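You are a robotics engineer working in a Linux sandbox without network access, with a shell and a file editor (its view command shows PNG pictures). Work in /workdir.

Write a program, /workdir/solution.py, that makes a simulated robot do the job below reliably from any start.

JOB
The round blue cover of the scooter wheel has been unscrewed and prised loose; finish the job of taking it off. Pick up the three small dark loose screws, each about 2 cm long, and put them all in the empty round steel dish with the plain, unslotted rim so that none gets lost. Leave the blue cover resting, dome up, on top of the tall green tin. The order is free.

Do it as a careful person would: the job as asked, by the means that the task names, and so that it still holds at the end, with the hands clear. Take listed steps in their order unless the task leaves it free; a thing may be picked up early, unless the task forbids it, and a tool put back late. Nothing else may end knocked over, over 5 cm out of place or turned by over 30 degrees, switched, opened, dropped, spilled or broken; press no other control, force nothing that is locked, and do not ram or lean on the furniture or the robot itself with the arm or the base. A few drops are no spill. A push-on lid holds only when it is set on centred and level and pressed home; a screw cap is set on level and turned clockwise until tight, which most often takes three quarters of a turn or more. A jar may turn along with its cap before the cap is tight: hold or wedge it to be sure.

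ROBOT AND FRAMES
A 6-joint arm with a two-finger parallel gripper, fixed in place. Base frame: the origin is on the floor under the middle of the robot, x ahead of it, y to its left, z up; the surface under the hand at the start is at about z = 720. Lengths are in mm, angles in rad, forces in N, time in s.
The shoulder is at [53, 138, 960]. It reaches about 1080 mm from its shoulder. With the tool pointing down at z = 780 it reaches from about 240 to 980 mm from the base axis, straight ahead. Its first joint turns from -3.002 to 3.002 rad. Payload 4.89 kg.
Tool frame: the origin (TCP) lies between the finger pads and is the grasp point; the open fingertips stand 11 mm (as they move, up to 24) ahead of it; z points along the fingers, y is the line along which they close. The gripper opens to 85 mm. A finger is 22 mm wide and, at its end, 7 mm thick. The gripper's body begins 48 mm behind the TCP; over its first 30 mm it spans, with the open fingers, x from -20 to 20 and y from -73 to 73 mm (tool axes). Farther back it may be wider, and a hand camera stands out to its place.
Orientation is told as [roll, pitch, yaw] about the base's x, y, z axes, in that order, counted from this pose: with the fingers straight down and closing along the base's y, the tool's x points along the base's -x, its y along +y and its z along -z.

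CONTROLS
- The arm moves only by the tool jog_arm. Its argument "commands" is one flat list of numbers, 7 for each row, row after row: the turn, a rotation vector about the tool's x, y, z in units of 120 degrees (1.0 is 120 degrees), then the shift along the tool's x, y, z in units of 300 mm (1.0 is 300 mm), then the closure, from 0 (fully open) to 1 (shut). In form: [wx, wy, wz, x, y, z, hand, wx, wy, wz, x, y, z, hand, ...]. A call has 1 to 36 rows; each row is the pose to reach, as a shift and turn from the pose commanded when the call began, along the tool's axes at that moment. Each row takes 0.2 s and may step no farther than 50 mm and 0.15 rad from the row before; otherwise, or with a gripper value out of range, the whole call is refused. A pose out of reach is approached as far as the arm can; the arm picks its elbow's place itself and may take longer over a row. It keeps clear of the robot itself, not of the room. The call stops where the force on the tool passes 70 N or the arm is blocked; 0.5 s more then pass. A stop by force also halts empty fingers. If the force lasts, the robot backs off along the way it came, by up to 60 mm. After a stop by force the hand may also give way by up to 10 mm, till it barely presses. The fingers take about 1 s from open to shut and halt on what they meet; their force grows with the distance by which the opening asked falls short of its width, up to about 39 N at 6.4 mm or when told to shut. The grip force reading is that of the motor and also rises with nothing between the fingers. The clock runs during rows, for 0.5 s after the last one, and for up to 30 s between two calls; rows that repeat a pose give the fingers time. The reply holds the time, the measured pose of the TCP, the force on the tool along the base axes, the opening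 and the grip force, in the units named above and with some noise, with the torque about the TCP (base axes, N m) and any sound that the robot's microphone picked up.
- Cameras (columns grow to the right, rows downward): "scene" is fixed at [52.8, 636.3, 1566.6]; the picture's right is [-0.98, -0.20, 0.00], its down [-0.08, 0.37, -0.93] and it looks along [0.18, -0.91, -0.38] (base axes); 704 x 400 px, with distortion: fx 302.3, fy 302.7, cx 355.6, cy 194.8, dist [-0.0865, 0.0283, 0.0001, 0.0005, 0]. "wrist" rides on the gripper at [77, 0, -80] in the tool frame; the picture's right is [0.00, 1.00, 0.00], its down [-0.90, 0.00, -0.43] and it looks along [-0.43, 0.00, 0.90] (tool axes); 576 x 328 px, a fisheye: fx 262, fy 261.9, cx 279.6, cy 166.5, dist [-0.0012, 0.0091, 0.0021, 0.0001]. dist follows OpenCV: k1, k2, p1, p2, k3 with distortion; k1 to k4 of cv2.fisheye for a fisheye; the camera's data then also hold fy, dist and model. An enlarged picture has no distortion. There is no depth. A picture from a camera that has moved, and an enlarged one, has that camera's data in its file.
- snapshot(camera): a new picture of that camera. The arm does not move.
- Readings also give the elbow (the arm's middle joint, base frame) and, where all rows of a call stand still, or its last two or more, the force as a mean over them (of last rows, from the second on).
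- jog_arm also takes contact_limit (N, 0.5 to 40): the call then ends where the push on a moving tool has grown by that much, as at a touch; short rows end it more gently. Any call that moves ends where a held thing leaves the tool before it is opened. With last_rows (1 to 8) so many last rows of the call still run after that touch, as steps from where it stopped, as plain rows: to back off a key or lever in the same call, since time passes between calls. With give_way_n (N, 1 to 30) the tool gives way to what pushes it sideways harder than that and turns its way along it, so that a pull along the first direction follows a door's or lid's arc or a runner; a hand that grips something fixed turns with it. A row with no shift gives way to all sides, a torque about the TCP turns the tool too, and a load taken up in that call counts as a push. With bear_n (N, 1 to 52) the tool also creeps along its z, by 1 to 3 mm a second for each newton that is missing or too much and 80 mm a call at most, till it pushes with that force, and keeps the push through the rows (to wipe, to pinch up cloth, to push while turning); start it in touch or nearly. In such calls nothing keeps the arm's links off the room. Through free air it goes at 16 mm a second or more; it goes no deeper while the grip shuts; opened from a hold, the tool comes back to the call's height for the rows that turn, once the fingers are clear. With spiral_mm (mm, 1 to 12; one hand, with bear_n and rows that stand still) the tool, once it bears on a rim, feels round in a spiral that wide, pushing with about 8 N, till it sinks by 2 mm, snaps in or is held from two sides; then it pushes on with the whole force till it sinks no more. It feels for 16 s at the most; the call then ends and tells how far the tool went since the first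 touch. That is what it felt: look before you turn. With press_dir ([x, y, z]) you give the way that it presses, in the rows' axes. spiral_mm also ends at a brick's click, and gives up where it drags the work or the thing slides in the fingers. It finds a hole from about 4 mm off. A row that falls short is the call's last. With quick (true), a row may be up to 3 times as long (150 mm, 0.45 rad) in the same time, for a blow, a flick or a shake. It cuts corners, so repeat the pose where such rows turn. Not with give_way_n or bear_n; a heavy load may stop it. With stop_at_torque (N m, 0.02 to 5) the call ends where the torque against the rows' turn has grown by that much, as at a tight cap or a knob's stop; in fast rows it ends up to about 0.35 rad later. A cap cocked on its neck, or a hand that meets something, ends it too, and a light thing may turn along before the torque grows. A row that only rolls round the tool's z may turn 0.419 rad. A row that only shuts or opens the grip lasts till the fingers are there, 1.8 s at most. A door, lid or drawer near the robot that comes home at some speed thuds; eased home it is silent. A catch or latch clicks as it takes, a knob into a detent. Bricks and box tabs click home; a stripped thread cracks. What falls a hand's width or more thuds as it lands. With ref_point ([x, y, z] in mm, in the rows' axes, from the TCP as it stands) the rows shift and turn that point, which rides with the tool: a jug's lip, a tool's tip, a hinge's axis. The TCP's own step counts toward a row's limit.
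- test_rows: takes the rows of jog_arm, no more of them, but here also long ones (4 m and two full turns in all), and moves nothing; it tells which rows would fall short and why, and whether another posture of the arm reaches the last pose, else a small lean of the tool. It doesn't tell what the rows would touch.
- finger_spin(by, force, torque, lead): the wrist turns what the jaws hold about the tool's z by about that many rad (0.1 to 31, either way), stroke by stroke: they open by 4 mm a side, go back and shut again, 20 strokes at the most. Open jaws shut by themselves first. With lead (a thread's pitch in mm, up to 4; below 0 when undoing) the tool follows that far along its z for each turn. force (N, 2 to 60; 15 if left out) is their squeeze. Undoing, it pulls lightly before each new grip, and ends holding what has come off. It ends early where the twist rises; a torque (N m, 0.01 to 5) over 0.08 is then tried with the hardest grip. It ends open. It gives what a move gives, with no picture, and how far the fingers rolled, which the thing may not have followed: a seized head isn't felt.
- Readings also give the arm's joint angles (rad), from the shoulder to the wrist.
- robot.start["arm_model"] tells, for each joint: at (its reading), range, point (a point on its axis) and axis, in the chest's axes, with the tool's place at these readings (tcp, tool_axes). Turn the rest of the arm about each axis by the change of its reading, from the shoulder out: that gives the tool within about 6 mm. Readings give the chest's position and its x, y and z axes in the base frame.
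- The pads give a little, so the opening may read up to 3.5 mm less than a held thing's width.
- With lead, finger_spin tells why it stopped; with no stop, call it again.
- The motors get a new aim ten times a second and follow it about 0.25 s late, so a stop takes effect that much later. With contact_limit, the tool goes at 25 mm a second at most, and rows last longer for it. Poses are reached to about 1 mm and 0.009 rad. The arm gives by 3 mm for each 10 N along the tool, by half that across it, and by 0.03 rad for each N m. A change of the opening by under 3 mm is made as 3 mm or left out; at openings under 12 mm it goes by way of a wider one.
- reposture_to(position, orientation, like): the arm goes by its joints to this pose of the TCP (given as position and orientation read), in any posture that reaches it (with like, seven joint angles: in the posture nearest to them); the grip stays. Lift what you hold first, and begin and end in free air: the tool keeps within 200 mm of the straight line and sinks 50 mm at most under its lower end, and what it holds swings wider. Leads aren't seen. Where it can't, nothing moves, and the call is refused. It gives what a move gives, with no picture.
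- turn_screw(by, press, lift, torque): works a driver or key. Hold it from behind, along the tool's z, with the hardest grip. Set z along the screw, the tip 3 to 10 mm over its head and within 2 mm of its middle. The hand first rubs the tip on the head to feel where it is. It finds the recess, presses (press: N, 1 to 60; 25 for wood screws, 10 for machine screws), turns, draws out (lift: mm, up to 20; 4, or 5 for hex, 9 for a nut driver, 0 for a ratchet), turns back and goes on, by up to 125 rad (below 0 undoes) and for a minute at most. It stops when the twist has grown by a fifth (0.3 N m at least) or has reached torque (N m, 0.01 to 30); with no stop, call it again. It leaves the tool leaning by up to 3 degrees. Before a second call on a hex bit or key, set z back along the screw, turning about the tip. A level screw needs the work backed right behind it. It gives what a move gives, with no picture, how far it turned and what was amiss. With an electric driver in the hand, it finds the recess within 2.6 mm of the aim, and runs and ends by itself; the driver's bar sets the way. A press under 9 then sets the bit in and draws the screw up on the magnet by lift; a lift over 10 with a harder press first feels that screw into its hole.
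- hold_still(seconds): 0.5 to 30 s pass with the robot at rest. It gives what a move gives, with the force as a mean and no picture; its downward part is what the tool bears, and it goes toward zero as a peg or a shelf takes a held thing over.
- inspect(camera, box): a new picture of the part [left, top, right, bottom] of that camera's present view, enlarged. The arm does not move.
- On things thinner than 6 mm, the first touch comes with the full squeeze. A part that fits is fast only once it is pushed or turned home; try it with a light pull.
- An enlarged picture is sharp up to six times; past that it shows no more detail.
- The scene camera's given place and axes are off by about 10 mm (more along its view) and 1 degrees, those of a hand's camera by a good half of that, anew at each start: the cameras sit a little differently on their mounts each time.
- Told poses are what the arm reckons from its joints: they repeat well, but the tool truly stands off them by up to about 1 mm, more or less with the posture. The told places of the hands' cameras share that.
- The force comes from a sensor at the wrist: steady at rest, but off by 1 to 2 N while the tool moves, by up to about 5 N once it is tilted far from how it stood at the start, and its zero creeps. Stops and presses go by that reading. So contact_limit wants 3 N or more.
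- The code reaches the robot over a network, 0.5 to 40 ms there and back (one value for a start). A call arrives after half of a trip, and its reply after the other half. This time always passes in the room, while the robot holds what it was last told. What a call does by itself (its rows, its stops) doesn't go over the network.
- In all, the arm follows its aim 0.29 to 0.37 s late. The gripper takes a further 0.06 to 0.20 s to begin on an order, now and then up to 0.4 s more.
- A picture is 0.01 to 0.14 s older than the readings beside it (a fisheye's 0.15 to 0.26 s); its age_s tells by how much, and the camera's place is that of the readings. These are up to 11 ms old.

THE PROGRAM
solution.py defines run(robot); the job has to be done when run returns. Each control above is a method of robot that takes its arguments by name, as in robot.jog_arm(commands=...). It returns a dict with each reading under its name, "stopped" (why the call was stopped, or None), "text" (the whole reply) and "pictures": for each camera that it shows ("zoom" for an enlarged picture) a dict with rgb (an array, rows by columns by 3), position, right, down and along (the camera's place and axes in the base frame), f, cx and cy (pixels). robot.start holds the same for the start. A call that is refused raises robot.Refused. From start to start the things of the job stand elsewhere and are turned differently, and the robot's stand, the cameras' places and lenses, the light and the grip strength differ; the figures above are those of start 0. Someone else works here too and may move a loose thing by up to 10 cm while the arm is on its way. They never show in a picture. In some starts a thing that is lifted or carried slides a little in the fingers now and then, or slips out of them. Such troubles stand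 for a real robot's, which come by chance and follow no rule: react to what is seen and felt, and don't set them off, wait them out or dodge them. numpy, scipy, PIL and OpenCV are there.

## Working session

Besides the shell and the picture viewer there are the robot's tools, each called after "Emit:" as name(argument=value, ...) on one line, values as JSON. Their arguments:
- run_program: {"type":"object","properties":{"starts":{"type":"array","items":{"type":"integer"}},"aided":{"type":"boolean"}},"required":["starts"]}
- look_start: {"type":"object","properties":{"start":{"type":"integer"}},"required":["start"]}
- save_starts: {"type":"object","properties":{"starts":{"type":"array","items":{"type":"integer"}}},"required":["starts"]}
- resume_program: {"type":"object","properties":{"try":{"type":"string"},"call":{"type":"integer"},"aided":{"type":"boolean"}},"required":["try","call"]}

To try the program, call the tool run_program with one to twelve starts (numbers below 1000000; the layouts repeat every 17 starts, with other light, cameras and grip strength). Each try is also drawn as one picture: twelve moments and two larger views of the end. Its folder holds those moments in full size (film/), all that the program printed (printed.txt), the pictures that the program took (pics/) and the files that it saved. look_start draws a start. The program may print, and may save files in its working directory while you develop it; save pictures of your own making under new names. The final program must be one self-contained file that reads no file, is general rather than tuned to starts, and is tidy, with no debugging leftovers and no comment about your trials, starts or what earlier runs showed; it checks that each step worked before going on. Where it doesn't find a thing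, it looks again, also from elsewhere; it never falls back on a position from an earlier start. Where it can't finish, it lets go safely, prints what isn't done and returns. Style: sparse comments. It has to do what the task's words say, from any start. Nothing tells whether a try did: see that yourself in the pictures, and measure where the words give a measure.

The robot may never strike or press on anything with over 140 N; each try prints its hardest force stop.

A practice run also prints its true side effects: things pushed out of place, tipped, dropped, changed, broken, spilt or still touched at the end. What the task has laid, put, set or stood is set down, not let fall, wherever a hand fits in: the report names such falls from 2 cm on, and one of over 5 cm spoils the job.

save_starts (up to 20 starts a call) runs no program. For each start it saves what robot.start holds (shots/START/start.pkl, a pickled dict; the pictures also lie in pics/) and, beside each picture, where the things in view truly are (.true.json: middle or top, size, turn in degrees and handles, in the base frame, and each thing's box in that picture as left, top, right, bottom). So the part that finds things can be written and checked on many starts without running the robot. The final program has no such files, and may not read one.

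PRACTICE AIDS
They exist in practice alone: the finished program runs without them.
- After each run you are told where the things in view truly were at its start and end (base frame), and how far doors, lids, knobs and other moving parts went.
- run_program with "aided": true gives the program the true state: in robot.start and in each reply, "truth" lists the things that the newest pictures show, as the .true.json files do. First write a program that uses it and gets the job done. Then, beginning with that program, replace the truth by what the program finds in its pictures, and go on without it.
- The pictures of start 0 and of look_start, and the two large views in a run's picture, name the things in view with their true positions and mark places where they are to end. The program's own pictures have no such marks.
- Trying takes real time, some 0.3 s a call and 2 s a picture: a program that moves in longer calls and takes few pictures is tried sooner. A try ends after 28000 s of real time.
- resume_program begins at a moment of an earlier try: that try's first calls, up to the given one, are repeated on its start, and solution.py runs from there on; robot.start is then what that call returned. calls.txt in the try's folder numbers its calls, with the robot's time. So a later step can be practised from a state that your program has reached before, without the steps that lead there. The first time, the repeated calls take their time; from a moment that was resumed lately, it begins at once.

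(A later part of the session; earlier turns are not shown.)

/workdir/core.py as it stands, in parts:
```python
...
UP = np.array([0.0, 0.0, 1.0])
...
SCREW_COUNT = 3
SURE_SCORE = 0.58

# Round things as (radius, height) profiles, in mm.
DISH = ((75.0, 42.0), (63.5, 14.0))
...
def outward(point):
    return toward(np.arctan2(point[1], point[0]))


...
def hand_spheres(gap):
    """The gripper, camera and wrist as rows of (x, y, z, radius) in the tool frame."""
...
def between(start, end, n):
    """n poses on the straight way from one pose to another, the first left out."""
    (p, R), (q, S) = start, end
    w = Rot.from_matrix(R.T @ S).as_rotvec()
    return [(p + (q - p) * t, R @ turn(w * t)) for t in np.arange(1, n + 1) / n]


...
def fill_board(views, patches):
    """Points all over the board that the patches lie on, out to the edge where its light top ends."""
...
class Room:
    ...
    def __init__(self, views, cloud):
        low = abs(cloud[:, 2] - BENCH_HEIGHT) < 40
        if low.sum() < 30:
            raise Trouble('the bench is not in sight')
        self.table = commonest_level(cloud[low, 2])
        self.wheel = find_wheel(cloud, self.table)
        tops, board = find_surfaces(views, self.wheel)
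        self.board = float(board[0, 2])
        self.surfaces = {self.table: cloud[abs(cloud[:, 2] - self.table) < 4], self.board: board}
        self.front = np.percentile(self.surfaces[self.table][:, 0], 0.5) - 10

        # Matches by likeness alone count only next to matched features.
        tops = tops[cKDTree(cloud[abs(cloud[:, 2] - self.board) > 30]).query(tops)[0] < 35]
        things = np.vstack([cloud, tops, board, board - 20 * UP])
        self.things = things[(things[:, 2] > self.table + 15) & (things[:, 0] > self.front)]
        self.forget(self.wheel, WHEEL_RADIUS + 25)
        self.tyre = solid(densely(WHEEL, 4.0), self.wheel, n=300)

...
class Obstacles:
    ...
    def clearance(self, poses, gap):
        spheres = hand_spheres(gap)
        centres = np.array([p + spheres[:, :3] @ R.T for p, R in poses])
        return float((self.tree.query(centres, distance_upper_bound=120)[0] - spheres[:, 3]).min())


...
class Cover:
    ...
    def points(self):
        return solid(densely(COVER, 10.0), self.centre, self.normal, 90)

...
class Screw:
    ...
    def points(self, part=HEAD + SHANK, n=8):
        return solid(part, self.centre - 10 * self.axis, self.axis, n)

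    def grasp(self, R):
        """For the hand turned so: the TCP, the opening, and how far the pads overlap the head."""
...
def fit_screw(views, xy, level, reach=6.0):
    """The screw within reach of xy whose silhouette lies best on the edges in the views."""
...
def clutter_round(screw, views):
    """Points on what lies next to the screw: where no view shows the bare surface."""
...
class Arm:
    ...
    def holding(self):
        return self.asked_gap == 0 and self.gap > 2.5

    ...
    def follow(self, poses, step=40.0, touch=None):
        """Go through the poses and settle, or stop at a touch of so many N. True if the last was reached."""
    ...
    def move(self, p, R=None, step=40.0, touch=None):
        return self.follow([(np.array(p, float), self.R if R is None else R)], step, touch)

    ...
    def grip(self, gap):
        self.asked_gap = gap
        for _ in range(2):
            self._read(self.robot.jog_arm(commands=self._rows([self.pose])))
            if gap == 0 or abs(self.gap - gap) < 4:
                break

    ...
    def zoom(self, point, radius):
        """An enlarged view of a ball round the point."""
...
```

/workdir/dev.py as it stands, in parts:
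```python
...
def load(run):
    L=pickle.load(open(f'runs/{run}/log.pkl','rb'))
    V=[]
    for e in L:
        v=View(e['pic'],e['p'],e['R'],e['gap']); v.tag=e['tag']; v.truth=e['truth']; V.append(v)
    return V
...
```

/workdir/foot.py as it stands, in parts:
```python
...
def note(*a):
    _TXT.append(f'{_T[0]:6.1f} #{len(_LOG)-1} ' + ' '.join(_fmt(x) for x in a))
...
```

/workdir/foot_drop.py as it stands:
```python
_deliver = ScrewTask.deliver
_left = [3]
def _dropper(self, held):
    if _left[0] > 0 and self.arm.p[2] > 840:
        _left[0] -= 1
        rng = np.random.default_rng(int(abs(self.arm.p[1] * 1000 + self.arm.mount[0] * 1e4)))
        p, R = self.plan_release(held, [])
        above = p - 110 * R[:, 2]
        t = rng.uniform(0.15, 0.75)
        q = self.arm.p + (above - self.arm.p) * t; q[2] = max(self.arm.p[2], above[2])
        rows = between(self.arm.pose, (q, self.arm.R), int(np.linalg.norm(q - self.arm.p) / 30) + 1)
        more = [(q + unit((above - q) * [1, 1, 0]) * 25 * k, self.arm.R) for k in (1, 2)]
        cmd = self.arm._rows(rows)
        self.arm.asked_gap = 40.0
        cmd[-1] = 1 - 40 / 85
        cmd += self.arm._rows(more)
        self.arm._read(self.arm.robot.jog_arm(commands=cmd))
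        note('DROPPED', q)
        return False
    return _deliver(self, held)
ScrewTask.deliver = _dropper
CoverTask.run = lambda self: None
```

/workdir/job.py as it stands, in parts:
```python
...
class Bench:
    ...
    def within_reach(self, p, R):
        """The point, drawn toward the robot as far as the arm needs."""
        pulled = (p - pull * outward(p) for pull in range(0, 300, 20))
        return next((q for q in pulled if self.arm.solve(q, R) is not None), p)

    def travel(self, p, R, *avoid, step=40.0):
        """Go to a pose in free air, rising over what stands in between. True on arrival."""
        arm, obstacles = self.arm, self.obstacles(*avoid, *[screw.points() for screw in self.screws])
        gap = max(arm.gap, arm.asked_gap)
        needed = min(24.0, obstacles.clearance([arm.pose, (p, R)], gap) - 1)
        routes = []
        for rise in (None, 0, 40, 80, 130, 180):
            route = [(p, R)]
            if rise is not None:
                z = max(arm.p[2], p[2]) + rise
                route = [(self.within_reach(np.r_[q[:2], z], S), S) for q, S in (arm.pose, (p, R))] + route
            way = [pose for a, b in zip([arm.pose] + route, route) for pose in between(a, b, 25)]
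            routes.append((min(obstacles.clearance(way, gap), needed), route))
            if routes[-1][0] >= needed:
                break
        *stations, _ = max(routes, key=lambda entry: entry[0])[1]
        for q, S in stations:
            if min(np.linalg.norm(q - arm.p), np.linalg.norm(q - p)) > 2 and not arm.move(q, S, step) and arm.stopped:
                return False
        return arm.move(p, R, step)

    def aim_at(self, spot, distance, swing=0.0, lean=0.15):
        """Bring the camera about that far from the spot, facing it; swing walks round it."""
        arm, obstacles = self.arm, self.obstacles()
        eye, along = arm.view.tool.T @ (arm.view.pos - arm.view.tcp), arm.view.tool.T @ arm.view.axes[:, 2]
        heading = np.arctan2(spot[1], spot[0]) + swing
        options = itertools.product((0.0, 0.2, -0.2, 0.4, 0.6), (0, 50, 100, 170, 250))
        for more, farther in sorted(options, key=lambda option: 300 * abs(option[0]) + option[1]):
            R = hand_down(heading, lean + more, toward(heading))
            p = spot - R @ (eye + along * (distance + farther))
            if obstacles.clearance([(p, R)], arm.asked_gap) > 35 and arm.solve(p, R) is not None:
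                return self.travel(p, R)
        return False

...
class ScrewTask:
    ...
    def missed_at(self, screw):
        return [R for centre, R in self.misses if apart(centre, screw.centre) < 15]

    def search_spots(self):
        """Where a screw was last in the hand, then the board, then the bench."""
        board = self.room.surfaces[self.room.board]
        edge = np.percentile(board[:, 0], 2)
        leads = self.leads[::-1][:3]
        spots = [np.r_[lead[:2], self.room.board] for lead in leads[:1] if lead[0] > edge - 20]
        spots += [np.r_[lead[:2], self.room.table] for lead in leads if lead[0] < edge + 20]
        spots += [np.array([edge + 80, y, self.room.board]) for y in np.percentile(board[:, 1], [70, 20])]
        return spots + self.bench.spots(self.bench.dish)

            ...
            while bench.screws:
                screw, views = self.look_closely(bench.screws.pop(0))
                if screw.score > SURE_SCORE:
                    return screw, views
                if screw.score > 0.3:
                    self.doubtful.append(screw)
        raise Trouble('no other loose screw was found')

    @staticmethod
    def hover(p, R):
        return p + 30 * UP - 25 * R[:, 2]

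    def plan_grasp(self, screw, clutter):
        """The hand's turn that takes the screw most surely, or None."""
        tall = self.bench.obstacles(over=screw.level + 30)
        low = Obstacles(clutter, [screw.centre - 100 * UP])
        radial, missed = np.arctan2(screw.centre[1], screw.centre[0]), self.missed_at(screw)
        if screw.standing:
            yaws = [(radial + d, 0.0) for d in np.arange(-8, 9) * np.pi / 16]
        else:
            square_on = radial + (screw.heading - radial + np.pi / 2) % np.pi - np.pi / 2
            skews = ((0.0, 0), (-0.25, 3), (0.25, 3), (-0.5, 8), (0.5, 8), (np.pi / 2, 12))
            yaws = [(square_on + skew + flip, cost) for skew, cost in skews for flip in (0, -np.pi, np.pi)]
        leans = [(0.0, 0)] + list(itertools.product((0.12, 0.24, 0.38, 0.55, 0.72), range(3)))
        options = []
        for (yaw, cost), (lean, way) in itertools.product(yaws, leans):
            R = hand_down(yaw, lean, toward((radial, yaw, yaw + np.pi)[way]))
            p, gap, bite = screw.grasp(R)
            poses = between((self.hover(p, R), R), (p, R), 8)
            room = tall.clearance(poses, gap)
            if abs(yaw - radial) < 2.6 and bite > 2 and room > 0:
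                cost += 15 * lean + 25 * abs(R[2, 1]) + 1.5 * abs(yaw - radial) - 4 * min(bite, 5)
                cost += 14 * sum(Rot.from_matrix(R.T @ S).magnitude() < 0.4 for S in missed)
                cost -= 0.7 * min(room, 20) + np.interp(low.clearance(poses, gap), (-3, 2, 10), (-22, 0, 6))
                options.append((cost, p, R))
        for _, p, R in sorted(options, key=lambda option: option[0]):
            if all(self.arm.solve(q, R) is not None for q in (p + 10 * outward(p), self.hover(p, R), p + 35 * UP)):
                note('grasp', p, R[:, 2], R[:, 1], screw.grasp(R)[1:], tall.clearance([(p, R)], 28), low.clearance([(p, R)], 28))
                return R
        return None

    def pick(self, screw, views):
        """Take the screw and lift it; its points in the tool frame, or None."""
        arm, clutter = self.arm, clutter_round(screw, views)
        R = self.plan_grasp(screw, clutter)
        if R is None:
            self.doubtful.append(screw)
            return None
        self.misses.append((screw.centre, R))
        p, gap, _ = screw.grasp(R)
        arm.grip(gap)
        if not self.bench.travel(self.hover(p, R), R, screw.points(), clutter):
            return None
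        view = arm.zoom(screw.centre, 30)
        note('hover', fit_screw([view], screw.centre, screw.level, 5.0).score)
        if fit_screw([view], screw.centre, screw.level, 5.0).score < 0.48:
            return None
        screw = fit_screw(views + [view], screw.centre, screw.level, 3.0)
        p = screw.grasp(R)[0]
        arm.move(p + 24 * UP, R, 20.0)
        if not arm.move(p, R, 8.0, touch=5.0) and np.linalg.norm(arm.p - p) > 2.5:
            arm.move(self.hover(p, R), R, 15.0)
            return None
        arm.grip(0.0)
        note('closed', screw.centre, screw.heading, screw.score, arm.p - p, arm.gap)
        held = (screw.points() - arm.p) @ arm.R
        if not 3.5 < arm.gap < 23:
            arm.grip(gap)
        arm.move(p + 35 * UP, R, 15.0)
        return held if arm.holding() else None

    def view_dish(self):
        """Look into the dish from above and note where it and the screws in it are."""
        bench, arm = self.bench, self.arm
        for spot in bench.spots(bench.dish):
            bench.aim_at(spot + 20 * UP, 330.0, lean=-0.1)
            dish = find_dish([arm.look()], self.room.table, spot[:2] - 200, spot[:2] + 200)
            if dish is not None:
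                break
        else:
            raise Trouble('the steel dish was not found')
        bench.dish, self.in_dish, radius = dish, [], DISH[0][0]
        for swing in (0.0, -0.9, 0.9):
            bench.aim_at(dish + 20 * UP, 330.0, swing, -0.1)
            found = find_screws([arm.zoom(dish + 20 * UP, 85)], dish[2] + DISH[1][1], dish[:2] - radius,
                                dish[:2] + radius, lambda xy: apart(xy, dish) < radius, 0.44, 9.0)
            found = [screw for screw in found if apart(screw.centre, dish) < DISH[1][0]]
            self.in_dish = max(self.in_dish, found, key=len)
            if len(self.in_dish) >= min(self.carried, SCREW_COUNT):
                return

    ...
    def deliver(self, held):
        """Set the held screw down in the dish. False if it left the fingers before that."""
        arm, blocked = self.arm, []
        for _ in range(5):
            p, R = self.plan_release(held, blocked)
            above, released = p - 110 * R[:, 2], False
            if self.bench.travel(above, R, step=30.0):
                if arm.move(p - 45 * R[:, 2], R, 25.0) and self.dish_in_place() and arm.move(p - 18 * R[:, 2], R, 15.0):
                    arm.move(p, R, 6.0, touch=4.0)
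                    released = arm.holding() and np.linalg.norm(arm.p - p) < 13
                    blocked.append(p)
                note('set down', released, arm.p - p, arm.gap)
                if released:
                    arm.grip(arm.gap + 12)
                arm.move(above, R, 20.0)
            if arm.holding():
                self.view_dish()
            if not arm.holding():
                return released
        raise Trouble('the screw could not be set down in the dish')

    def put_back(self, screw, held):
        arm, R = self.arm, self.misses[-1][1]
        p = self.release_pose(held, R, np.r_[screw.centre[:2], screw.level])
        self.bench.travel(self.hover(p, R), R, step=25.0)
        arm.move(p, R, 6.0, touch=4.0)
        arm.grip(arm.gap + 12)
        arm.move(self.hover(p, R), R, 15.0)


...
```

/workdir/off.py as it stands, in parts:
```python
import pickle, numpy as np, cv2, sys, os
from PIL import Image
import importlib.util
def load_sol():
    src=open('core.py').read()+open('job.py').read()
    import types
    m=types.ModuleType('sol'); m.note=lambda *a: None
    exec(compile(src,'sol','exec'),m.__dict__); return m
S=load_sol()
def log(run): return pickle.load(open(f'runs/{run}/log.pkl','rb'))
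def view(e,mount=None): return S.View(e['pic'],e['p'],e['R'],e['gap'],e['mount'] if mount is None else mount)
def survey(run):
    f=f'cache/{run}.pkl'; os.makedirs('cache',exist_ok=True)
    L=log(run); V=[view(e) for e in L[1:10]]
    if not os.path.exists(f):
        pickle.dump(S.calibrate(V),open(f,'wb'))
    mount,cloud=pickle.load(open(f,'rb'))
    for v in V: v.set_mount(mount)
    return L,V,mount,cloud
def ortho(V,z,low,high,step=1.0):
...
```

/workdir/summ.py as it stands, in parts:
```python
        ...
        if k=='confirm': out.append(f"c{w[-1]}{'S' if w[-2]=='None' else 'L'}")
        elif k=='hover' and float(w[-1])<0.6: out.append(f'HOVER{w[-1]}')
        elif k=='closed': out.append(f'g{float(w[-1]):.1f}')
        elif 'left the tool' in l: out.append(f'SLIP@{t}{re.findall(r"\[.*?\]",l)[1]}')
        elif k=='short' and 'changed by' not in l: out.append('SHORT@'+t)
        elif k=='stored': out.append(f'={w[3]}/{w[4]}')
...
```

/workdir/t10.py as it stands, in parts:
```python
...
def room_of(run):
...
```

View /workdir/v/edge.png

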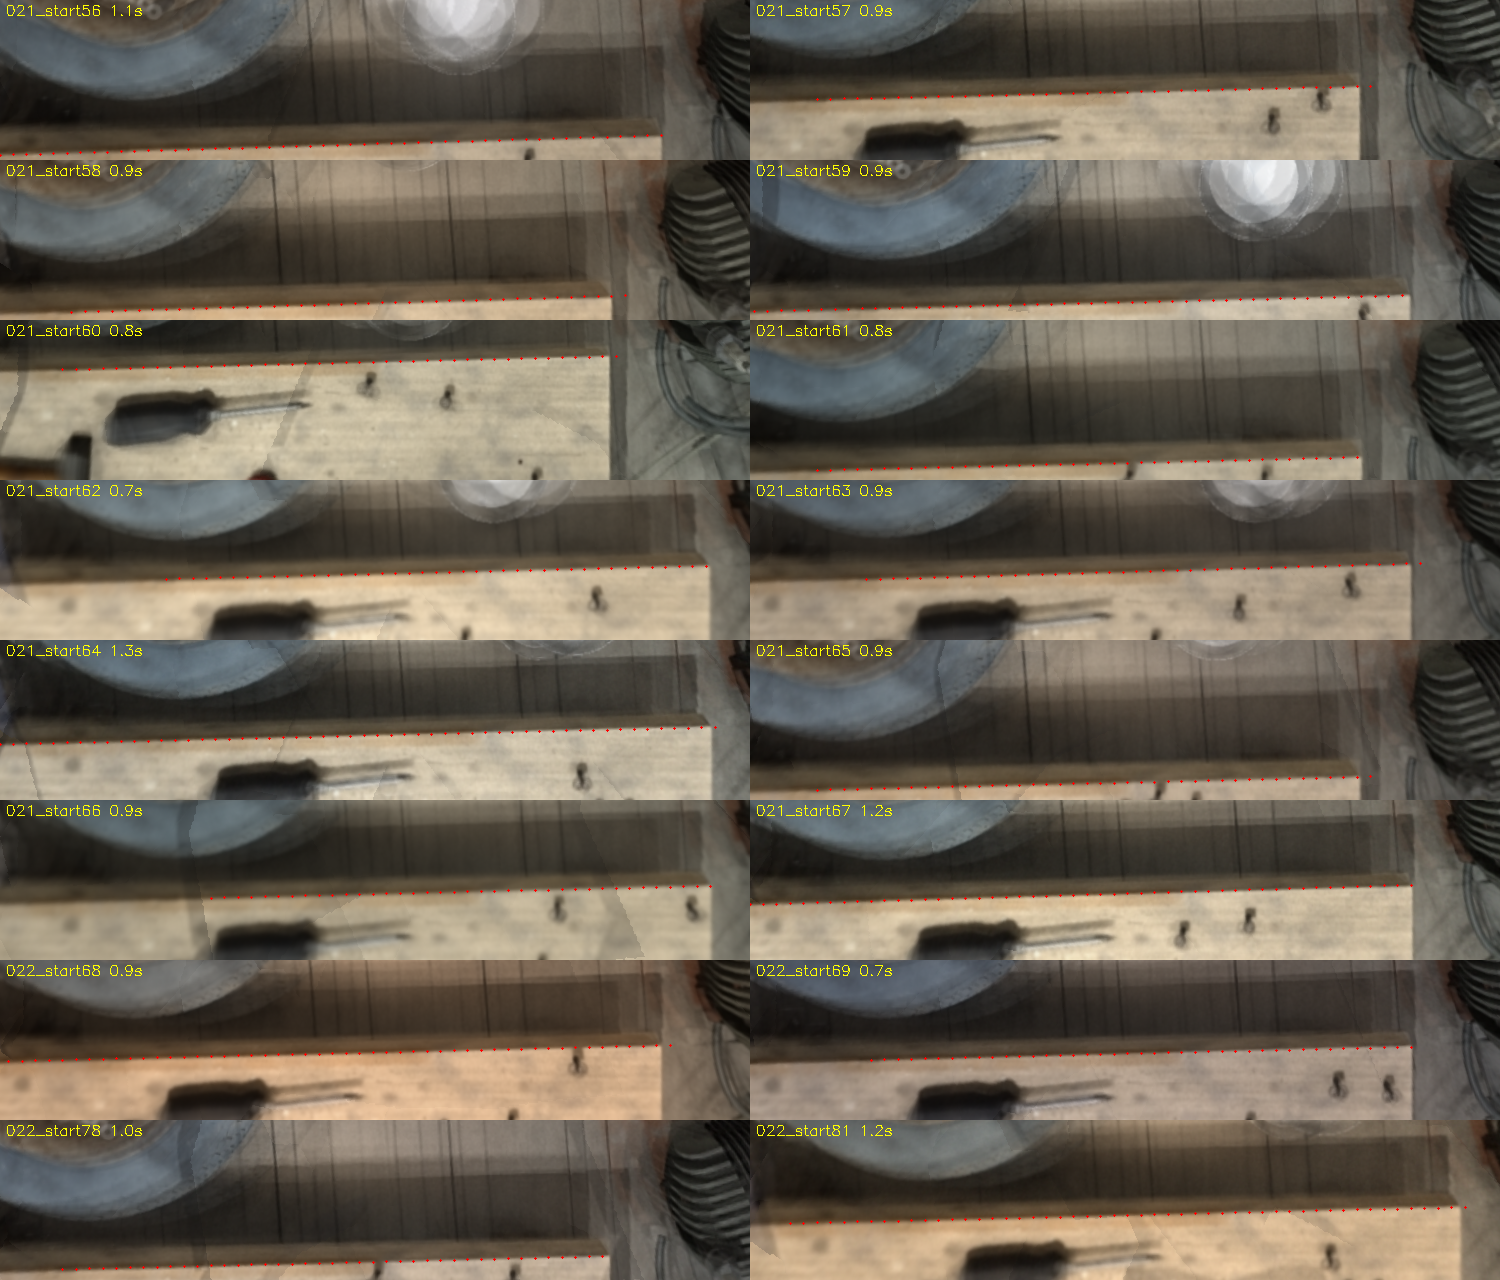

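```bash
cd /workdir && cat > t18.py <<'E'
from t10 import *
import re
for s in (68,69,70,71,72,74,77,78,81,83):
    run=f'022_start{s}'; L,V,cloud,room=room_of(run)
    b=S.fill_board(V,room.surfaces[room.board]); B=np.vstack([b-d*S.UP for d in (0,5,10,15,20)])
    T=S.cKDTree(B); seen=set()
    for l in open(f'runs/{run}/notes.txt'):
        w=l.split(); vs=[np.array(list(map(float,v.split()))) for v in re.findall(r'\[(.*?)\]',l)] if len(w)>2 and w[2] in('grasp','short','closed') else None
        if vs is None: continue
        if w[2]=='grasp':
            g=vs[0]; z,y=vs[1],vs[2]; R=np.column_stack([np.cross(y,z),y,z]); gap=float(re.search(r'\((.*?),',l).group(1))
        elif g[2]<800 and (w[2]=='closed' or 'force on the tool' in l):
            p=vs[1] if w[2]=='short' else g
            sp=S.hand_spheres(gap); d,i=T.query(p+sp[:,:3]@R.T); d=d-sp[:,3]; k=d.argmin()
            key=tuple((p/3).round())
            if key in seen or d[k]>40: continue
            seen.add(key)
            print(s,w[0],'OK  ' if w[2]=='closed' else ('70N ' if 'limit' in l else 'tch '),p,f'gap {gap:.0f} clear {d[k]:.1f} sph',sp[k].round(),'pt in tool',((B[i[k]]-p)@R).round())
E
python3 t18.py
```

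```text
68 184.6 OK   [756.5 -20.6 744.5] gap 32 clear 31.3 sph [  0.   0. -95.  43.] pt in tool [-71. -21. -95.]
68 239.9 tch  [797.2  65.1 762.6] gap 37 clear 0.0 sph [  0.   0. -95.  43.] pt in tool [-39. -13. -83.]
69 230.3 tch  [772.5 147.5 773.1] gap 37 clear 5.4 sph [  0.  37. -68.  22.] pt in tool [-22.  54. -70.]
69 246.5 70N  [780.1 133.2 783.2] gap 29 clear 10.1 sph [  0.  35. -68.  22.] pt in tool [-15.  63. -60.]
69 250.6 OK   [782.2 129.7 746.6] gap 29 clear 14.1 sph [  0.  35. -68.  22.] pt in tool [-23.  60. -81.]
69 303.1 70N  [772.  150.5 783. ] gap 32 clear 7.1 sph [  0. -36. -68.  22.] pt in tool [ -5. -63. -60.]
69 304.3 tch  [771.8 150.7 780.8] gap 32 clear 7.0 sph [  0. -36. -68.  22.] pt in tool [ -5. -64. -62.]
69 379.1 70N  [772.5 151.3 782.7] gap 32 clear 6.5 sph [  0.  36. -68.  22.] pt in tool [  4.  63. -60.]
70 181.2 OK   [779.2  49.5 746.9] gap 37 clear 17.5 sph [  0.   0. -95.  43.] pt in tool [-58.  17. -88.]
74 292.0 OK   [767.4 108.6 749.4] gap 28 clear 15.7 sph [  0.   0. -95.  43.] pt in tool [-59.  -5. -96.]
78 174.1 70N  [862.   38.9 792.6] gap 29 clear 3.7 sph [  0.  32. -43.  18.] pt in tool [-16.  44. -34.]
78 176.7 tch  [871.7  33.3 752.3] gap 29 clear 7.4 sph [  0.  35. -68.  22.] pt in tool [-27.  45. -74.]
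78 202.7 70N  [863.3  37.9 787.3] gap 29 clear 3.1 sph [  0.  32. -43.  18.] pt in tool [-19.  41. -38.]
78 229.9 70N  [865.   36.3 784.5] gap 29 clear 2.4 sph [  0.  32. -43.  18.] pt in tool [-18.  41. -41.]
78 232.2 tch  [871.4  33.5 752.3] gap 29 clear 7.6 sph [  0.  35. -68.  22.] pt in tool [-27.  45. -74.]
78 255.0 70N  [846.9   7.7 816.6] gap 37 clear 7.0 sph [  0. -36. -44.  18.] pt in tool [-13. -54. -32.]
78 294.8 70N  [866.2  36.7 780.8] gap 29 clear 3.2 sph [  0.  32. -43.  18.] pt in tool [-19.  40. -45.]
78 318.8 70N  [847.3   7.6 813.1] gap 37 clear 6.6 sph [  0. -36. -44.  18.] pt in tool [-12. -54. -31.]
78 346.7 70N  [860.   38.2 798.5] gap 29 clear 5.6 sph [  0.  32. -43.  18.] pt in tool [-18.  42. -31.]
78 395.2 70N  [860.6  38.2 800.7] gap 29 clear 4.9 sph [  0.  26. -24.  14.] pt in tool [-17.  34. -23.]
78 415.7 70N  [848.   10.5 806.3] gap 37 clear 5.9 sph [  0. -36. -44.  18.] pt in tool [-11. -55. -34.]
78 471.1 70N  [848.    8.  811.4] gap 37 clear 5.9 sph [  0. -36. -44.  18.] pt in tool [-12. -54. -33.]
81 152.8 tch  [831.7 107.5 754.9] gap 29 clear 4.9 sph [  0.   0. -95.  43.] pt in tool [-40.  -9. -69.]
81 252.3 70N  [813.8  96.9 807.5] gap 28 clear 6.1 sph [  0. -26. -24.  14.] pt in tool [-17. -34. -16.]
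81 546.9 70N  [813.5  95.4 808.8] gap 28 clear 6.3 sph [  0. -26. -24.  14.] pt in tool [-17. -33. -14.]
```

```bash
cd /workdir && python3 - <<'E'
s=open('core.py').read()
old=s[s.index("        self.surfaces = {self.table"):s.index("        # Matches by likeness")]
new='''        self.edge = board[:, 0].min()
        bench = cloud[(abs(cloud[:, 2] - self.table) < 4) & (cloud[:, 0] < self.edge - 40)]
        self.surfaces = {self.table: bench, self.board: board}
        self.front = np.percentile(bench[:, 0], 0.5) - 10

'''
s=s.replace(old,new)
s=s.replace("things = np.vstack([cloud, tops, board, board - 20 * UP])","things = np.vstack([cloud, tops, board, board - 10 * UP, board - 20 * UP])")
open('core.py','w').write(s)

s=open('job.py').read()
old=s[s.index("    def travel("):s.index("    def aim_at(")]
new='''    def travel(self, p, R, *avoid):
        """Go to a pose, rising over what stands in between and feeling the way where it is tight. True on arrival."""
        arm, obstacles = self.arm, self.obstacles(*avoid, *[screw.points() for screw in self.screws])
        gap = max(arm.gap, arm.asked_gap)
        needed = min(24.0, obstacles.clearance([arm.pose, (p, R)], gap) - 1)
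        routes = []
        for rise in (None, 0, 40, 80, 130, 180):
            route = [(p, R)]
            if rise is not None:
                z = max(arm.p[2], p[2]) + rise
                route = [(self.within_reach(q - (z - q[2]) * S[:, 2], S), S) for q, S in (arm.pose, (p, R))] + route
            rooms = [obstacles.clearance(between(a, b, 25), gap) for a, b in zip([arm.pose] + route, route)]
            routes.append((min(*rooms, needed), route, rooms))
            if routes[-1][0] >= needed:
                break
        _, route, rooms = max(routes, key=lambda entry: entry[0])
        for (q, S), room in zip(route, rooms):
            if q is p or min(np.linalg.norm(q - arm.p), np.linalg.norm(q - p)) > 2:
                note('tight', q, room) if room < 18 else None
                arrived = arm.move(q, S, touch=12.0 if room < 18 else None)
                if arm.stopped:
                    return False
        return arrived

'''
s=s.replace(old,new)
s=s.replace("arm.asked_gap) > 35 and","arm.asked_gap) > 55 and")
s=s.replace('''        board = self.room.surfaces[self.room.board]
        edge = np.percentile(board[:, 0], 2)
        leads = self.leads[::-1][:3]
''','''        board, edge, leads = self.room.surfaces[self.room.board], self.room.edge, self.leads[::-1][:3]
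''')
s=s.replace("np.percentile(board[:, 1], [70, 20])","np.percentile(board[:, 1], [80, 35])")
s=s.replace('''    @staticmethod
    def hover(p, R):
        return p + 30 * UP - 25 * R[:, 2]

''','')
s=s.replace("tall = self.bench.obstacles(over=screw.level + 30)","tall = self.bench.obstacles(over=screw.level + 36)")
s=s.replace("poses = between((self.hover(p, R), R), (p, R), 8)","poses = between((p - HOVER * R[:, 2], R), (p, R), 8)")
s=s.replace("bite > 2 and room > 0:","bite > 2 and room > 7:")
s=s.replace("cost += 14 * sum(Rot","cost += 18 * sum(Rot")
s=s.replace("cost -= 0.7 * min(room, 20) +","cost -= min(room, 22) +")
s=s.replace("for q in (p + 10 * outward(p), self.hover(p, R), p + 35 * UP)):","for q in (p + 10 * outward(p), p - HOVER * R[:, 2])):")
old=s[s.index("    def pick("):s.index("    def view_dish(")]
new='''    def pick(self, screw, views):
        """Take the screw and lift it; its points in the tool frame, or None."""
        arm, clutter, tries = self.arm, clutter_round(screw, views), len(self.missed_at(screw))
        R = self.plan_grasp(screw, clutter) if tries < 5 else None
        if R is None:
            note('no grasp', screw.centre, tries)
            self.doubtful.append(screw)
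            return None
        self.misses.append((screw.centre, R))
        (p, gap, _), back = screw.grasp(R), -R[:, 2]
        arm.grip(gap)
        if not self.bench.travel(p + HOVER * back, R, screw.points(), clutter):
            return None

        # A screw that does not show here has been moved or, if it was found at this place before, is hidden.
        view = arm.zoom(screw.centre, 30)
        note('hover', fit_screw([view], screw.centre, screw.level, 5.0).score)
        if fit_screw([view], screw.centre, screw.level, 5.0).score > 0.48:
            screw = fit_screw(views + [view], screw.centre, screw.level, 3.0)
        elif tries == 0:
            return None
        p = screw.grasp(R)[0]
        if not arm.follow([(p + 30 * back, R), (p, R)], 8.0, touch=5.0) and np.linalg.norm(arm.p - p) > 2.5:
            arm.move(p + HOVER * back, R, 15.0)
            return None
        arm.grip(0.0)
        note('closed', screw.centre, screw.heading, screw.score, arm.p - p, arm.gap)
        held = (screw.points() - arm.p) @ arm.R
        if not 3.5 < arm.gap < 23:
            arm.grip(gap)
        arm.follow([(p + 4 * UP, R), (p + 35 * back, R)], 15.0)
        return held if arm.holding() else None

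'''
s=s.replace(old,new)
s=s.replace("self.bench.travel(above, R, step=30.0)","self.bench.travel(above, R)")
s=s.replace("self.bench.travel(self.hover(p, R), R, step=25.0)","self.bench.travel(p - HOVER * R[:, 2], R)")
s=s.replace("arm.move(self.hover(p, R), R, 15.0)","arm.move(p - HOVER * R[:, 2], R, 15.0)")
open('job.py','w').write(s)
s=open('core.py').read()
s=s.replace("SURE_SCORE = 0.58\n","SURE_SCORE = 0.58\nHOVER = 55.0\n")
open('core.py','w').write(s)
E
grep -n "hover(" job.py; sed -i "s/elif k=='short' and 'changed by' not in l: out.append('SHORT@'+t)/elif k=='short' and 'limit' in l: out.append('FORCE@'+t)\n        elif k=='short' and 'changed by' not in l: out.append('short@'+t)\n        elif k=='tight': out.append('t')\n        elif k=='no': out.append('NOGRASP')\n        elif k=='DROPPED': out.append('D')/" summ.py
sed -i "s/elif k=='hover' and/elif k=='short' and 'changed by' in l and max(abs(float(a)-float(b)) for a,b in zip(*[v.split() for v in re.findall(r'\\\\[(.*?)\\\\]',l)[:2]]))>4: out.append('TOUCH@'+t)\n        elif k=='hover' and/" summ.py; python3 summ.py 022 | head -2
cat core.py job.py foot.py foot_drop.py > solution.py && python3 -c "import solution"
```

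```text
  68 c0.92S g11.5 D =0/0 c0.88S g11.5 D =0/0 c0.90S g11.5 D =0/0 c0.74L g12.0 =1/1 c0.70L HOVER0.49 TOUCH@239.9 c0.74L HOVER0.21 c0.67L HOVER0.49 TOUCH@303.2 c0.76L HOVER0.21 c0.63L HOVER0.48 TOUCH@367.0 c0.76L HOVER0.20 c0.69L HOVER0.50 TOUCH@430.8 c0.29L c0.71L HOVER0.48 TOUCH@478.6 c0.75L HOVER0.21 c0.62L HOVER0.49 TOUCH@542.7 c0.30L c0.70L HOVER0.49 TOUCH@589.5
  69 c0.91S g11.1 D =0/0 c0.88S g11.7 D =0/0 c0.87S g11.7 D =0/0 c0.70L g11.7 =1/1 c0.75L TOUCH@230.3 c0.71L FORCE@246.5 g11.7 =2/2 c0.76L FORCE@303.1 TOUCH@304.3 short@316.4 short@329.2 short@332.8 c0.00S c0.76L TOUCH@349.2 c0.76L FORCE@379.1 TOUCH@380.1 short@391.7 short@404.1 short@407.6 c0.00S c0.75L g20.4 =3/3
```

Emit:
run_program(starts=[68,69,78,81,83,84,85,86,87,88], aided=true)

```text
start 68: the program ran to its end; ended at 628 s after 317 calls; force stops 0; side effects: screw was dropped, not set down; screw was dropped, not set down; screw was dropped, not set down; picture: runs/023_start68/film.png
truly, at the start (base frame, mm): cover screw middle [908.0, -9.0, 860.0], turned 138.0 degrees; steel parts dish middle [649.0, -28.0, 741.0], turned -17.0 degrees; cover screw middle [897.0, 60.0, 860.0], turned -153.0 degrees; cover screw middle [838.0, 124.0, 860.0], turned -54.0 degrees; wheel cover middle [500.0, -290.0, 824.0], turned -90.0 degrees; grease tin middle [510.0, -752.0, 809.0], turned -175.0 degrees; scooter wheel middle [620.0, -350.0, 767.0], turned -90.0 degrees; screwdriver middle [874.0, -185.0, 865.0], turned 6.0 degrees
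truly, at the end (base frame, mm): steel parts dish middle [649.0, -28.0, 741.0], turned -17.0 degrees; wheel cover middle [500.0, -290.0, 824.0], turned -90.0 degrees; grease tin middle [510.0, -752.0, 809.0], turned -175.0 degrees; clutch cover middle [606.0, -917.0, 740.0], turned -90.0 degrees; brake drum middle [862.0, -641.0, 738.0], turned -90.0 degrees; crankcase half middle [851.0, -835.0, 759.0], turned -90.0 degrees; clutch bell middle [609.0, -1037.0, 740.0], turned -90.0 degrees; scooter wheel middle [620.0, -350.0, 767.0], turned -90.0 degrees; steel shim middle [697.0, -1093.0, 721.0], turned -90.0 degrees; gear shaft middle [1025.0, -674.0, 742.0], turned -90.0 degrees
truly, parts that move: wheel axle turns from 0 (shut) to 360 (open) degrees: 0 at the start, 0 to 0 on the way, 0 at the end
Gave up a step: no other loose screw was found.
Not done: only 2 of 3 screws are in the dish.
Not done: the cover is not resting on the green tin.

start 69: the program ran to its end; ended at 424 s after 217 calls; force stops 0; side effects: none; picture: runs/023_start69/film.png
truly, at the start (base frame, mm): steel parts dish middle [569.0, 51.0, 741.0], turned 177.0 degrees; wheel cover middle [500.0, -290.0, 824.0], turned -90.0 degrees; grease tin middle [511.0, -729.0, 809.0], turned 96.0 degrees
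truly, at the end (base frame, mm): cover screw middle [600.0, 51.0, 739.0], turned 132.0 degrees; steel parts dish middle [569.0, 51.0, 741.0], turned 177.0 degrees; cover screw middle [547.0, 36.0, 739.0], turned 135.0 degrees; cover screw middle [559.0, 75.0, 739.0], turned 114.0 degrees; wheel cover middle [500.0, -290.0, 824.0], turned -90.0 degrees; grease tin middle [511.0, -729.0, 809.0], turned 96.0 degrees; spark plug middle [791.0, 301.0, 926.0], turned -90.0 degrees; scooter wheel middle [620.0, -350.0, 767.0], turned -90.0 degrees
Not done: the cover is not resting on the green tin.

start 78: the program ran to its end; ended at 522 s after 276 calls; force stops 0; side effects: none; picture: runs/023_start78/film.png
truly, at the start (base frame, mm): steel parts dish middle [621.0, -19.0, 741.0], turned 167.0 degrees; wheel cover middle [550.0, -340.0, 824.0], turned -90.0 degrees; grease tin middle [578.0, -764.0, 809.0], turned -160.0 degrees; spark plug middle [841.0, 251.0, 926.0], turned -90.0 degrees
truly, at the end (base frame, mm): steel parts dish middle [621.0, -19.0, 741.0], turned 167.0 degrees; wheel cover middle [550.0, -340.0, 824.0], turned -90.0 degrees; grease tin middle [578.0, -764.0, 809.0], turned -160.0 degrees; clutch cover middle [656.0, -967.0, 740.0], turned -90.0 degrees; scooter wheel middle [670.0, -400.0, 767.0], turned -90.0 degrees; brake drum middle [912.0, -691.0, 738.0], turned -90.0 degrees; crankcase half middle [901.0, -885.0, 759.0], turned -90.0 degrees
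truly, parts that move: wheel axle turns from 0 (shut) to 360 (open) degrees: 0 at the start, 0 to 0 on the way, 0 at the end
Gave up a step: no other loose screw was found.
Not done: only 2 of 3 screws are in the dish.
Not done: the cover is not resting on the green tin.

start 81: the program ran to its end; ended at 434 s after 238 calls; force stops 0; side effects: none; picture: runs/023_start81/film.png
truly, at the start (base frame, mm): steel parts dish middle [707.0, 115.0, 741.0], turned -71.0 degrees; wheel cover middle [500.0, -240.0, 824.0], turned -90.0 degrees; grease tin middle [528.0, -648.0, 809.0], turned 0.0 degrees; scooter wheel middle [620.0, -300.0, 767.0], turned -90.0 degrees; screwdriver middle [874.0, -135.0, 865.0], turned 6.0 degrees; hammer middle [935.0, -377.0, 861.0], turned -93.0 degrees
truly, at the end (base frame, mm): steel parts dish middle [707.0, 115.0, 741.0], turned -71.0 degrees; wheel cover middle [500.0, -240.0, 824.0], turned -90.0 degrees; grease tin middle [528.0, -648.0, 809.0], turned 0.0 degrees; clutch cover middle [606.0, -867.0, 740.0], turned -90.0 degrees; clutch bell middle [609.0, -987.0, 740.0], turned -90.0 degrees
truly, parts that move: wheel axle turns from 0 (shut) to 360 (open) degrees: 0 at the start, 0 to 0 on the way, 0 at the end
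Gave up a step: no other loose screw was found.
Not done: only 2 of 3 screws are in the dish.
Not done: the cover is not resting on the green tin.

start 83: the program ran to its end; ended at 545 s after 265 calls; force stops 0; side effects: none; picture: runs/023_start83/film.png
truly, at the start (base frame, mm): steel parts dish middle [555.0, 118.0, 741.0], turned 126.0 degrees; cover screw middle [844.0, 237.0, 860.0], turned 170.0 degrees; wheel cover middle [500.0, -240.0, 824.0], turned -90.0 degrees; grease tin middle [516.0, -649.0, 809.0], turned -91.0 degrees; scooter wheel middle [620.0, -300.0, 767.0], turned -90.0 degrees; screwdriver middle [874.0, -135.0, 865.0], turned 6.0 degrees
truly, at the end (base frame, mm): cover screw middle [628.0, 102.0, 725.0], turned -180.0 degrees; steel parts dish middle [555.0, 118.0, 741.0], turned 126.0 degrees; wheel cover middle [500.0, -240.0, 824.0], turned -90.0 degrees; grease tin middle [516.0, -649.0, 809.0], turned -91.0 degrees; scooter wheel middle [620.0, -300.0, 767.0], turned -90.0 degrees; clutch cover middle [606.0, -867.0, 740.0], turned -90.0 degrees; brake drum middle [862.0, -591.0, 738.0], turned -90.0 degrees
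truly, parts that move: wheel axle turns from 0 (shut) to 360 (open) degrees: 0 at the start, 0 to 0 on the way, 0 at the end
Gave up a step: no other loose screw was found.
Not done: only 2 of 3 screws are in the dish.
Not done: the cover is not resting on the green tin.

start 84: the program ran to its end; ended at 606 s after 312 calls; force stops 0; side effects: none; picture: runs/023_start84/film.png
truly, at the start (base frame, mm): cover screw middle [940.0, 137.0, 860.0], turned 62.0 degrees; steel parts dish middle [646.0, -2.0, 741.0], turned -94.0 degrees; cover screw middle [855.0, 46.0, 860.0], turned 11.0 degrees; cover screw middle [868.0, -19.0, 860.0], turned 65.0 degrees; wheel cover middle [500.0, -290.0, 824.0], turned -90.0 degrees; grease tin middle [509.0, -691.0, 809.0], turned 89.0 degrees; spark plug middle [791.0, 301.0, 926.0], turned -90.0 degrees
truly, at the end (base frame, mm): wheel cover middle [500.0, -290.0, 824.0], turned -90.0 degrees; grease tin middle [509.0, -691.0, 809.0], turned 89.0 degrees; clutch cover middle [606.0, -917.0, 740.0], turned -90.0 degrees; brake drum middle [862.0, -641.0, 738.0], turned -90.0 degrees; crankcase half middle [851.0, -835.0, 759.0], turned -90.0 degrees; clutch bell middle [609.0, -1037.0, 740.0], turned -90.0 degrees; scooter wheel middle [620.0, -350.0, 767.0], turned -90.0 degrees; steel shim middle [697.0, -1093.0, 721.0], turned -90.0 degrees; gear shaft middle [1025.0, -674.0, 742.0], turned -90.0 degrees
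truly, parts that move: wheel axle turns from 0 (shut) to 360 (open) degrees: 0 at the start, 0 to 0 on the way, 0 at the end
Gave up a step: no other loose screw was found.
Not done: only 2 of 3 screws are in the dish.
Not done: the cover is not resting on the green tin.

start 85: the program ran to its end; ended at 899 s after 477 calls; force stops 0; side effects: screw was dropped, not set down; picture: runs/023_start85/film.png
truly, at the start (base frame, mm): steel parts dish middle [649.0, -28.0, 741.0], turned -17.0 degrees; cover screw middle [897.0, 60.0, 860.0], turned -153.0 degrees; cover screw middle [838.0, 124.0, 860.0], turned -54.0 degrees; wheel cover middle [500.0, -290.0, 824.0], turned -90.0 degrees; grease tin middle [510.0, -752.0, 809.0], turned -175.0 degrees; spark plug middle [791.0, 301.0, 926.0], turned -90.0 degrees; old engine middle [836.0, 494.0, 852.0], turned -90.0 degrees
truly, at the end (base frame, mm): steel parts dish middle [649.0, -28.0, 741.0], turned -17.0 degrees; wheel cover middle [500.0, -290.0, 824.0], turned -90.0 degrees; grease tin middle [510.0, -752.0, 809.0], turned -175.0 degrees; clutch cover middle [606.0, -917.0, 740.0], turned -90.0 degrees; brake drum middle [862.0, -641.0, 738.0], turned -90.0 degrees; crankcase half middle [851.0, -835.0, 759.0], turned -90.0 degrees; clutch bell middle [609.0, -1036.0, 740.0], turned -90.0 degrees; scooter wheel middle [620.0, -350.0, 767.0], turned -90.0 degrees
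truly, parts that move: wheel axle turns from 0 (shut) to 360 (open) degrees: 0 at the start, 0 to 0 on the way, 0 at the end
Gave up a step: no other loose screw was found.
Not done: only 1 of 3 screws are in the dish.
Not done: the cover is not resting on the green tin.

start 86: the program ran to its end; ended at 588 s after 304 calls; force stops 0; side effects: screw was dropped, not set down; screw was dropped, not set down; picture: runs/023_start86/film.png
truly, at the start (base frame, mm): cover screw middle [863.0, 184.0, 860.0], turned -118.0 degrees; steel parts dish middle [569.0, 51.0, 741.0], turned 177.0 degrees; cover screw middle [900.0, 47.0, 860.0], turned 107.0 degrees; cover screw middle [859.0, 134.0, 860.0], turned -165.0 degrees; wheel cover middle [500.0, -290.0, 824.0], turned -90.0 degrees; grease tin middle [511.0, -729.0, 809.0], turned 96.0 degrees; scooter wheel middle [620.0, -350.0, 767.0], turned -90.0 degrees
truly, at the end (base frame, mm): wheel cover middle [500.0, -290.0, 824.0], turned -90.0 degrees; grease tin middle [511.0, -729.0, 809.0], turned 96.0 degrees; clutch cover middle [606.0, -917.0, 740.0], turned -90.0 degrees; brake drum middle [862.0, -641.0, 738.0], turned -90.0 degrees; crankcase half middle [851.0, -835.0, 759.0], turned -90.0 degrees; clutch bell middle [609.0, -1037.0, 740.0], turned -90.0 degrees; scooter wheel middle [620.0, -350.0, 767.0], turned -90.0 degrees; gear shaft middle [1025.0, -674.0, 742.0], turned -90.0 degrees; steel shim middle [697.0, -1093.0, 721.0], turned -90.0 degrees; hammer middle [935.0, -427.0, 861.0], turned -93.0 degrees
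truly, parts that move: wheel axle turns from 0 (shut) to 360 (open) degrees: 0 at the start, 0 to 0 on the way, 0 at the end
Gave up a step: no other loose screw was found.
Not done: only 2 of 3 screws are in the dish.
Not done: the cover is not resting on the green tin.

start 87: the program ran to its end; ended at 434 s after 227 calls; force stops 0; side effects: none; picture: runs/023_start87/film.png
truly, at the start (base frame, mm): steel parts dish middle [578.0, -19.0, 741.0], turned 87.0 degrees; cover screw middle [906.0, -40.0, 860.0], turned -39.0 degrees; wheel cover middle [500.0, -290.0, 824.0], turned -90.0 degrees; grease tin middle [549.0, -753.0, 809.0], turned -1.0 degrees; scooter wheel middle [620.0, -350.0, 767.0], turned -90.0 degrees
truly, at the end (base frame, mm): cover screw middle [546.0, -34.0, 739.0], turned -127.0 degrees; steel parts dish middle [578.0, -19.0, 741.0], turned 87.0 degrees; cover screw middle [568.0, 9.0, 744.0], turned 89.0 degrees; cover screw middle [609.0, -20.0, 739.0], turned -87.0 degrees; wheel cover middle [500.0, -290.0, 824.0], turned -90.0 degrees; grease tin middle [549.0, -753.0, 809.0], turned -1.0 degrees; scooter wheel middle [620.0, -350.0, 767.0], turned -90.0 degrees; spark plug middle [791.0, 301.0, 926.0], turned -90.0 degrees; screwdriver middle [874.0, -185.0, 865.0], turned 6.0 degrees
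truly, parts that move: wheel axle turns from 0 (shut) to 360 (open) degrees: 0 at the start, 0 to 0 on the way, 0 at the end
Not done: the cover is not resting on the green tin.

start 88: the program ran to its end; ended at 243 s after 130 calls; force stops 0; side effects: none; picture: runs/023_start88/film.png
truly, at the start (base frame, mm): steel parts dish middle [741.0, -1.0, 741.0], turned 24.0 degrees; cover screw middle [879.0, 66.0, 860.0], turned -97.0 degrees; wheel cover middle [500.0, -340.0, 824.0], turned -90.0 degrees; grease tin middle [505.0, -755.0, 809.0], turned -92.0 degrees; spark plug middle [791.0, 251.0, 926.0], turned -90.0 degrees; old engine middle [836.0, 444.0, 852.0], turned -90.0 degrees
truly, at the end (base frame, mm): cover screw middle [715.0, -20.0, 739.0], turned -92.0 degrees; steel parts dish middle [741.0, -1.0, 741.0], turned 24.0 degrees; cover screw middle [756.0, 19.0, 739.0], turned -161.0 degrees; cover screw middle [714.0, 19.0, 739.0], turned 147.0 degrees; wheel cover middle [500.0, -340.0, 824.0], turned -90.0 degrees; grease tin middle [505.0, -755.0, 809.0], turned -92.0 degrees; spark plug middle [791.0, 251.0, 926.0], turned -90.0 degrees; screwdriver middle [874.0, -235.0, 865.0], turned 6.0 degrees; wire brush middle [1019.0, -91.0, 858.0], turned -118.0 degrees; scooter wheel middle [620.0, -400.0, 767.0], turned -90.0 degrees
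Not done: the cover is not resting on the green tin.
```

```bash
cd /workdir && python3 summ.py 023; for s in 68 78 81 83 84 85 86; do echo == $s $(grep " room " runs/023_start$s/notes.txt | cut -c50-120); grep "DROPPED\|no grasp" runs/023_start$s/notes.txt | cut -c1-100 | tr '\n' ';'; echo; done
```

```text
  68 c0.88S g11.5 D =0/0 c0.91S HOVER0.16 c0.89S g11.5 D =0/0 c0.77S g11.5 t =1/1 c0.69L g11.5 t =2/2 c0.77L g11.5 D =2/2 c0.36L c0.47L c0.63L NOGRASP c0.52L c0.54L c0.22L
  69 c0.91S g11.1 D =0/0 c0.86S g11.7 D =0/0 c0.89S g11.7 D =0/0 c0.75L g11.7 =1/1 c0.16L c0.60L g11.7 =2/2 c0.21L c0.62L g11.7 =3/3
  78 c0.90S g11.7 D =0/0 c0.90S g11.7 D =0/0 c0.90S g11.7 D =0/0 c0.71L t TOUCH@189.5 t short@200.8 c0.72L HOVER0.48 g11.7 =1/1 c0.73L g11.7 =2/2 c0.52L c0.35L c0.28L
  81 c0.85S g11.6 D =0/0 c0.88S g11.6 D =0/0 c0.79S g11.6 D =1/1 c0.87S g11.6 =2/1 c0.37L c0.36L c0.46L c0.51L
  83 c0.89S g11.5 D =0/0 c0.88S g11.2 D =0/0 c0.90S g11.5 D =0/0 c0.72L g11.5 t =1/1 c0.74L g20.4 t =2/2 c0.35L c0.47L c0.51L c0.25L c0.24L
  84 c0.86S g11.6 D =0/0 c0.88S g11.6 D =0/0 c0.84S g11.6 D =0/0 c0.72L g11.6 =1/1 c0.36L c0.47L c0.34L c0.28L c0.64L t HOVER0.33 c0.57L c0.60L t HOVER0.31 g11.6 t =2/2 c0.51L
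  85 c0.90S g11.5 D =0/0 c0.87S g11.5 D =0/0 c0.91S g11.5 D =0/0 c0.75L TOUCH@191.3 c0.37L c0.41L c0.24L c0.72L TOUCH@261.0 c0.37L c0.34L c0.24L c0.76L TOUCH@332.7 c0.24L c0.77L TOUCH@382.7 c0.24L c0.73L TOUCH@432.1 c0.45L c0.23L c0.75L NOGRASP c0.25L c0.25L c0.25L c0.53L c0.65L g11.5 t =1/1 c0.19L c0.43L c0.24L c0.23L c0.24L c0.19L c0.24L c0.18L
  86 c0.84S g11.6 D =0/0 c0.88S g0.0 c0.85S g11.6 D =0/0 c0.70L HOVER0.59 g10.8 =1/1 c0.72L g11.6 =2/2 c0.20L c0.21L c0.73L g11.6 D =2/2 c0.38L c0.42L c0.21L c0.36L c0.45L
  87 c0.87S g11.7 D =0/0 c0.81S g11.7 D =0/0 c0.77S HOVER0.17 c0.67L g11.7 D =0/0 c0.37L c0.70L g11.7 =1/1 c0.63L HOVER0.58 g4.0 SLIP@302.8[759.3 -88.0 847.2] =1/1 c0.65S g11.7 =2/2 c0.63L g10.8 =3/3
  88 c0.84S g0.0 c0.85S g11.5 D =0/0 c0.89S g11.5 D =1/1 c0.75L HOVER0.56 g11.5 D =2/2 c0.74L g11.5 =3/3
== 68 3 850.19 [620.3 -348.7 720.3] 460.98 2714
  75.3 #12 DROPPED [774.2 63.6 913.5]; 126.3 #22 DROPPED [758.1 -21.3 913.6]; 344.8 #63 DROPPED [801.6 36.7 910.5]; 402.9 #78 no grasp [865.7 43.7 724.9] 0;
== 78 14 849.11 [669.8 -398.6 719.1] 483.09 1478
  69.1 #12 DROPPED [864.5 75.4 913.7]; 107.0 #19 DROPPED [744.2 -40.4 913.0]; 143.8 #26 DROPPED [828.5 41.2 912.7];
== 81 08 850.00 [621.7 -299.8 720.1] 531.14 1677
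  71.5 #12 DROPPED [801.1 120.8 913.9]; 107.2 #19 DROPPED [864.0 160.2 914.5]; 145.0 #26 DROPPED [808.1 127.5 913.2];
== 83 14 850.12 [620.1 -298.4 720.1] 479.25 4022
  76.1 #12 DROPPED [777.4 101.5 913.6]; 116.8 #19 DROPPED [650.4 115.3 913.7]; 155.6 #26 DROPPED [785.5 210.9 913.5];
== 84 0.005] 719.95 849.99 [618.3 -351.0 720.0] 433.99 1793
  75.2 #12 DROPPED [752.5 -9.1 913.6]; 112.0 #19 DROPPED [798.6 31.0 913.9]; 151.1 #26 DROPPED [865.7 99.7 914.6];
== 85 850.62 [622.3 -350.7 720.7] 434.46 1565
  71.5 #12 DROPPED [760.1 49.1 914.0]; 109.2 #19 DROPPED [742.3 -22.3 914.0]; 146.5 #26 DROPPED [821.4 29.8 914.1]; 482.3 #105 no grasp [815.1 -3.4 725.3] 5;
== 86 850.26 [620.3 -348.5 720.1] 433.93 2453
  73.7 #12 DROPPED [817.7 122.0 914.4]; 132.5 #22 DROPPED [712.6 108.9 913.8]; 333.1 #61 DROPPED [715.8 57.4 909.8];
```

```bash
cd /workdir && cat > t19.py <<'E'
import pickle,sys,numpy as np
for run in sys.argv[1:]:
    L=pickle.load(open(f'runs/{run}/log.pkl','rb')); seen={}
    for i,e in enumerate(L):
        t=e['truth'] or []
        if isinstance(t,dict): t=sum(t.values(),[])
        for o in t:
            if o['name']=='cover screw':
                m=np.array(o['middle']); k=next((k for k in seen if np.linalg.norm(np.array(k)-m)<4),tuple(m))
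                seen.setdefault(k,[]).append(i)
    print(run,len(L))
    for k,v in seen.items():
        if v[0]>10: print('   ',np.round(k),len(v),v[0],v[-1], v[:12] if len(v)<13 else '')
E
python3 - <<'E'
import pickle
L=pickle.load(open('/workdir/runs/023_start78/log.pkl','rb')); print(str(L[20]['truth'])[:500])
E
python3 t19.py 023_start{68,78,81,83,84,85,86}
```

```text
[{'name': 'cover screw', 'centre': [714.0, -44.0, 725.0], 'size': [12.0, 12.0, 20.0], 'yaw': -113.0, 'tilt': 79, 'foot_top_z': [715.0, 734.0]}, {'name': 'steel parts dish', 'centre': [621.0, -19.0, 741.0], 'size': [150.0, 146.0, 42.0], 'yaw': 167.0, 'tilt': 0, 'foot_top_z': [720.0, 762.0]}, {'name': 'cover screw', 'centre': [886.0, 82.0, 730.0], 'size': [12.0, 12.0, 20.0], 'yaw': -87.0, 'tilt': 180, 'foot_top_z': [720.0, 740.0]}, {'name': 'wheel cover', 'centre': [550.0, -340.0, 824.0], 'size': Traceback (most recent call last):
  File "/workdir/t19.py", line 9, in <module>
    m=np.array(o['middle']); k=next((k for k in seen if np.linalg.norm(np.array(k)-m)<4),tuple(m))
               ~^^^^^^^^^^
KeyError: 'middle'
```

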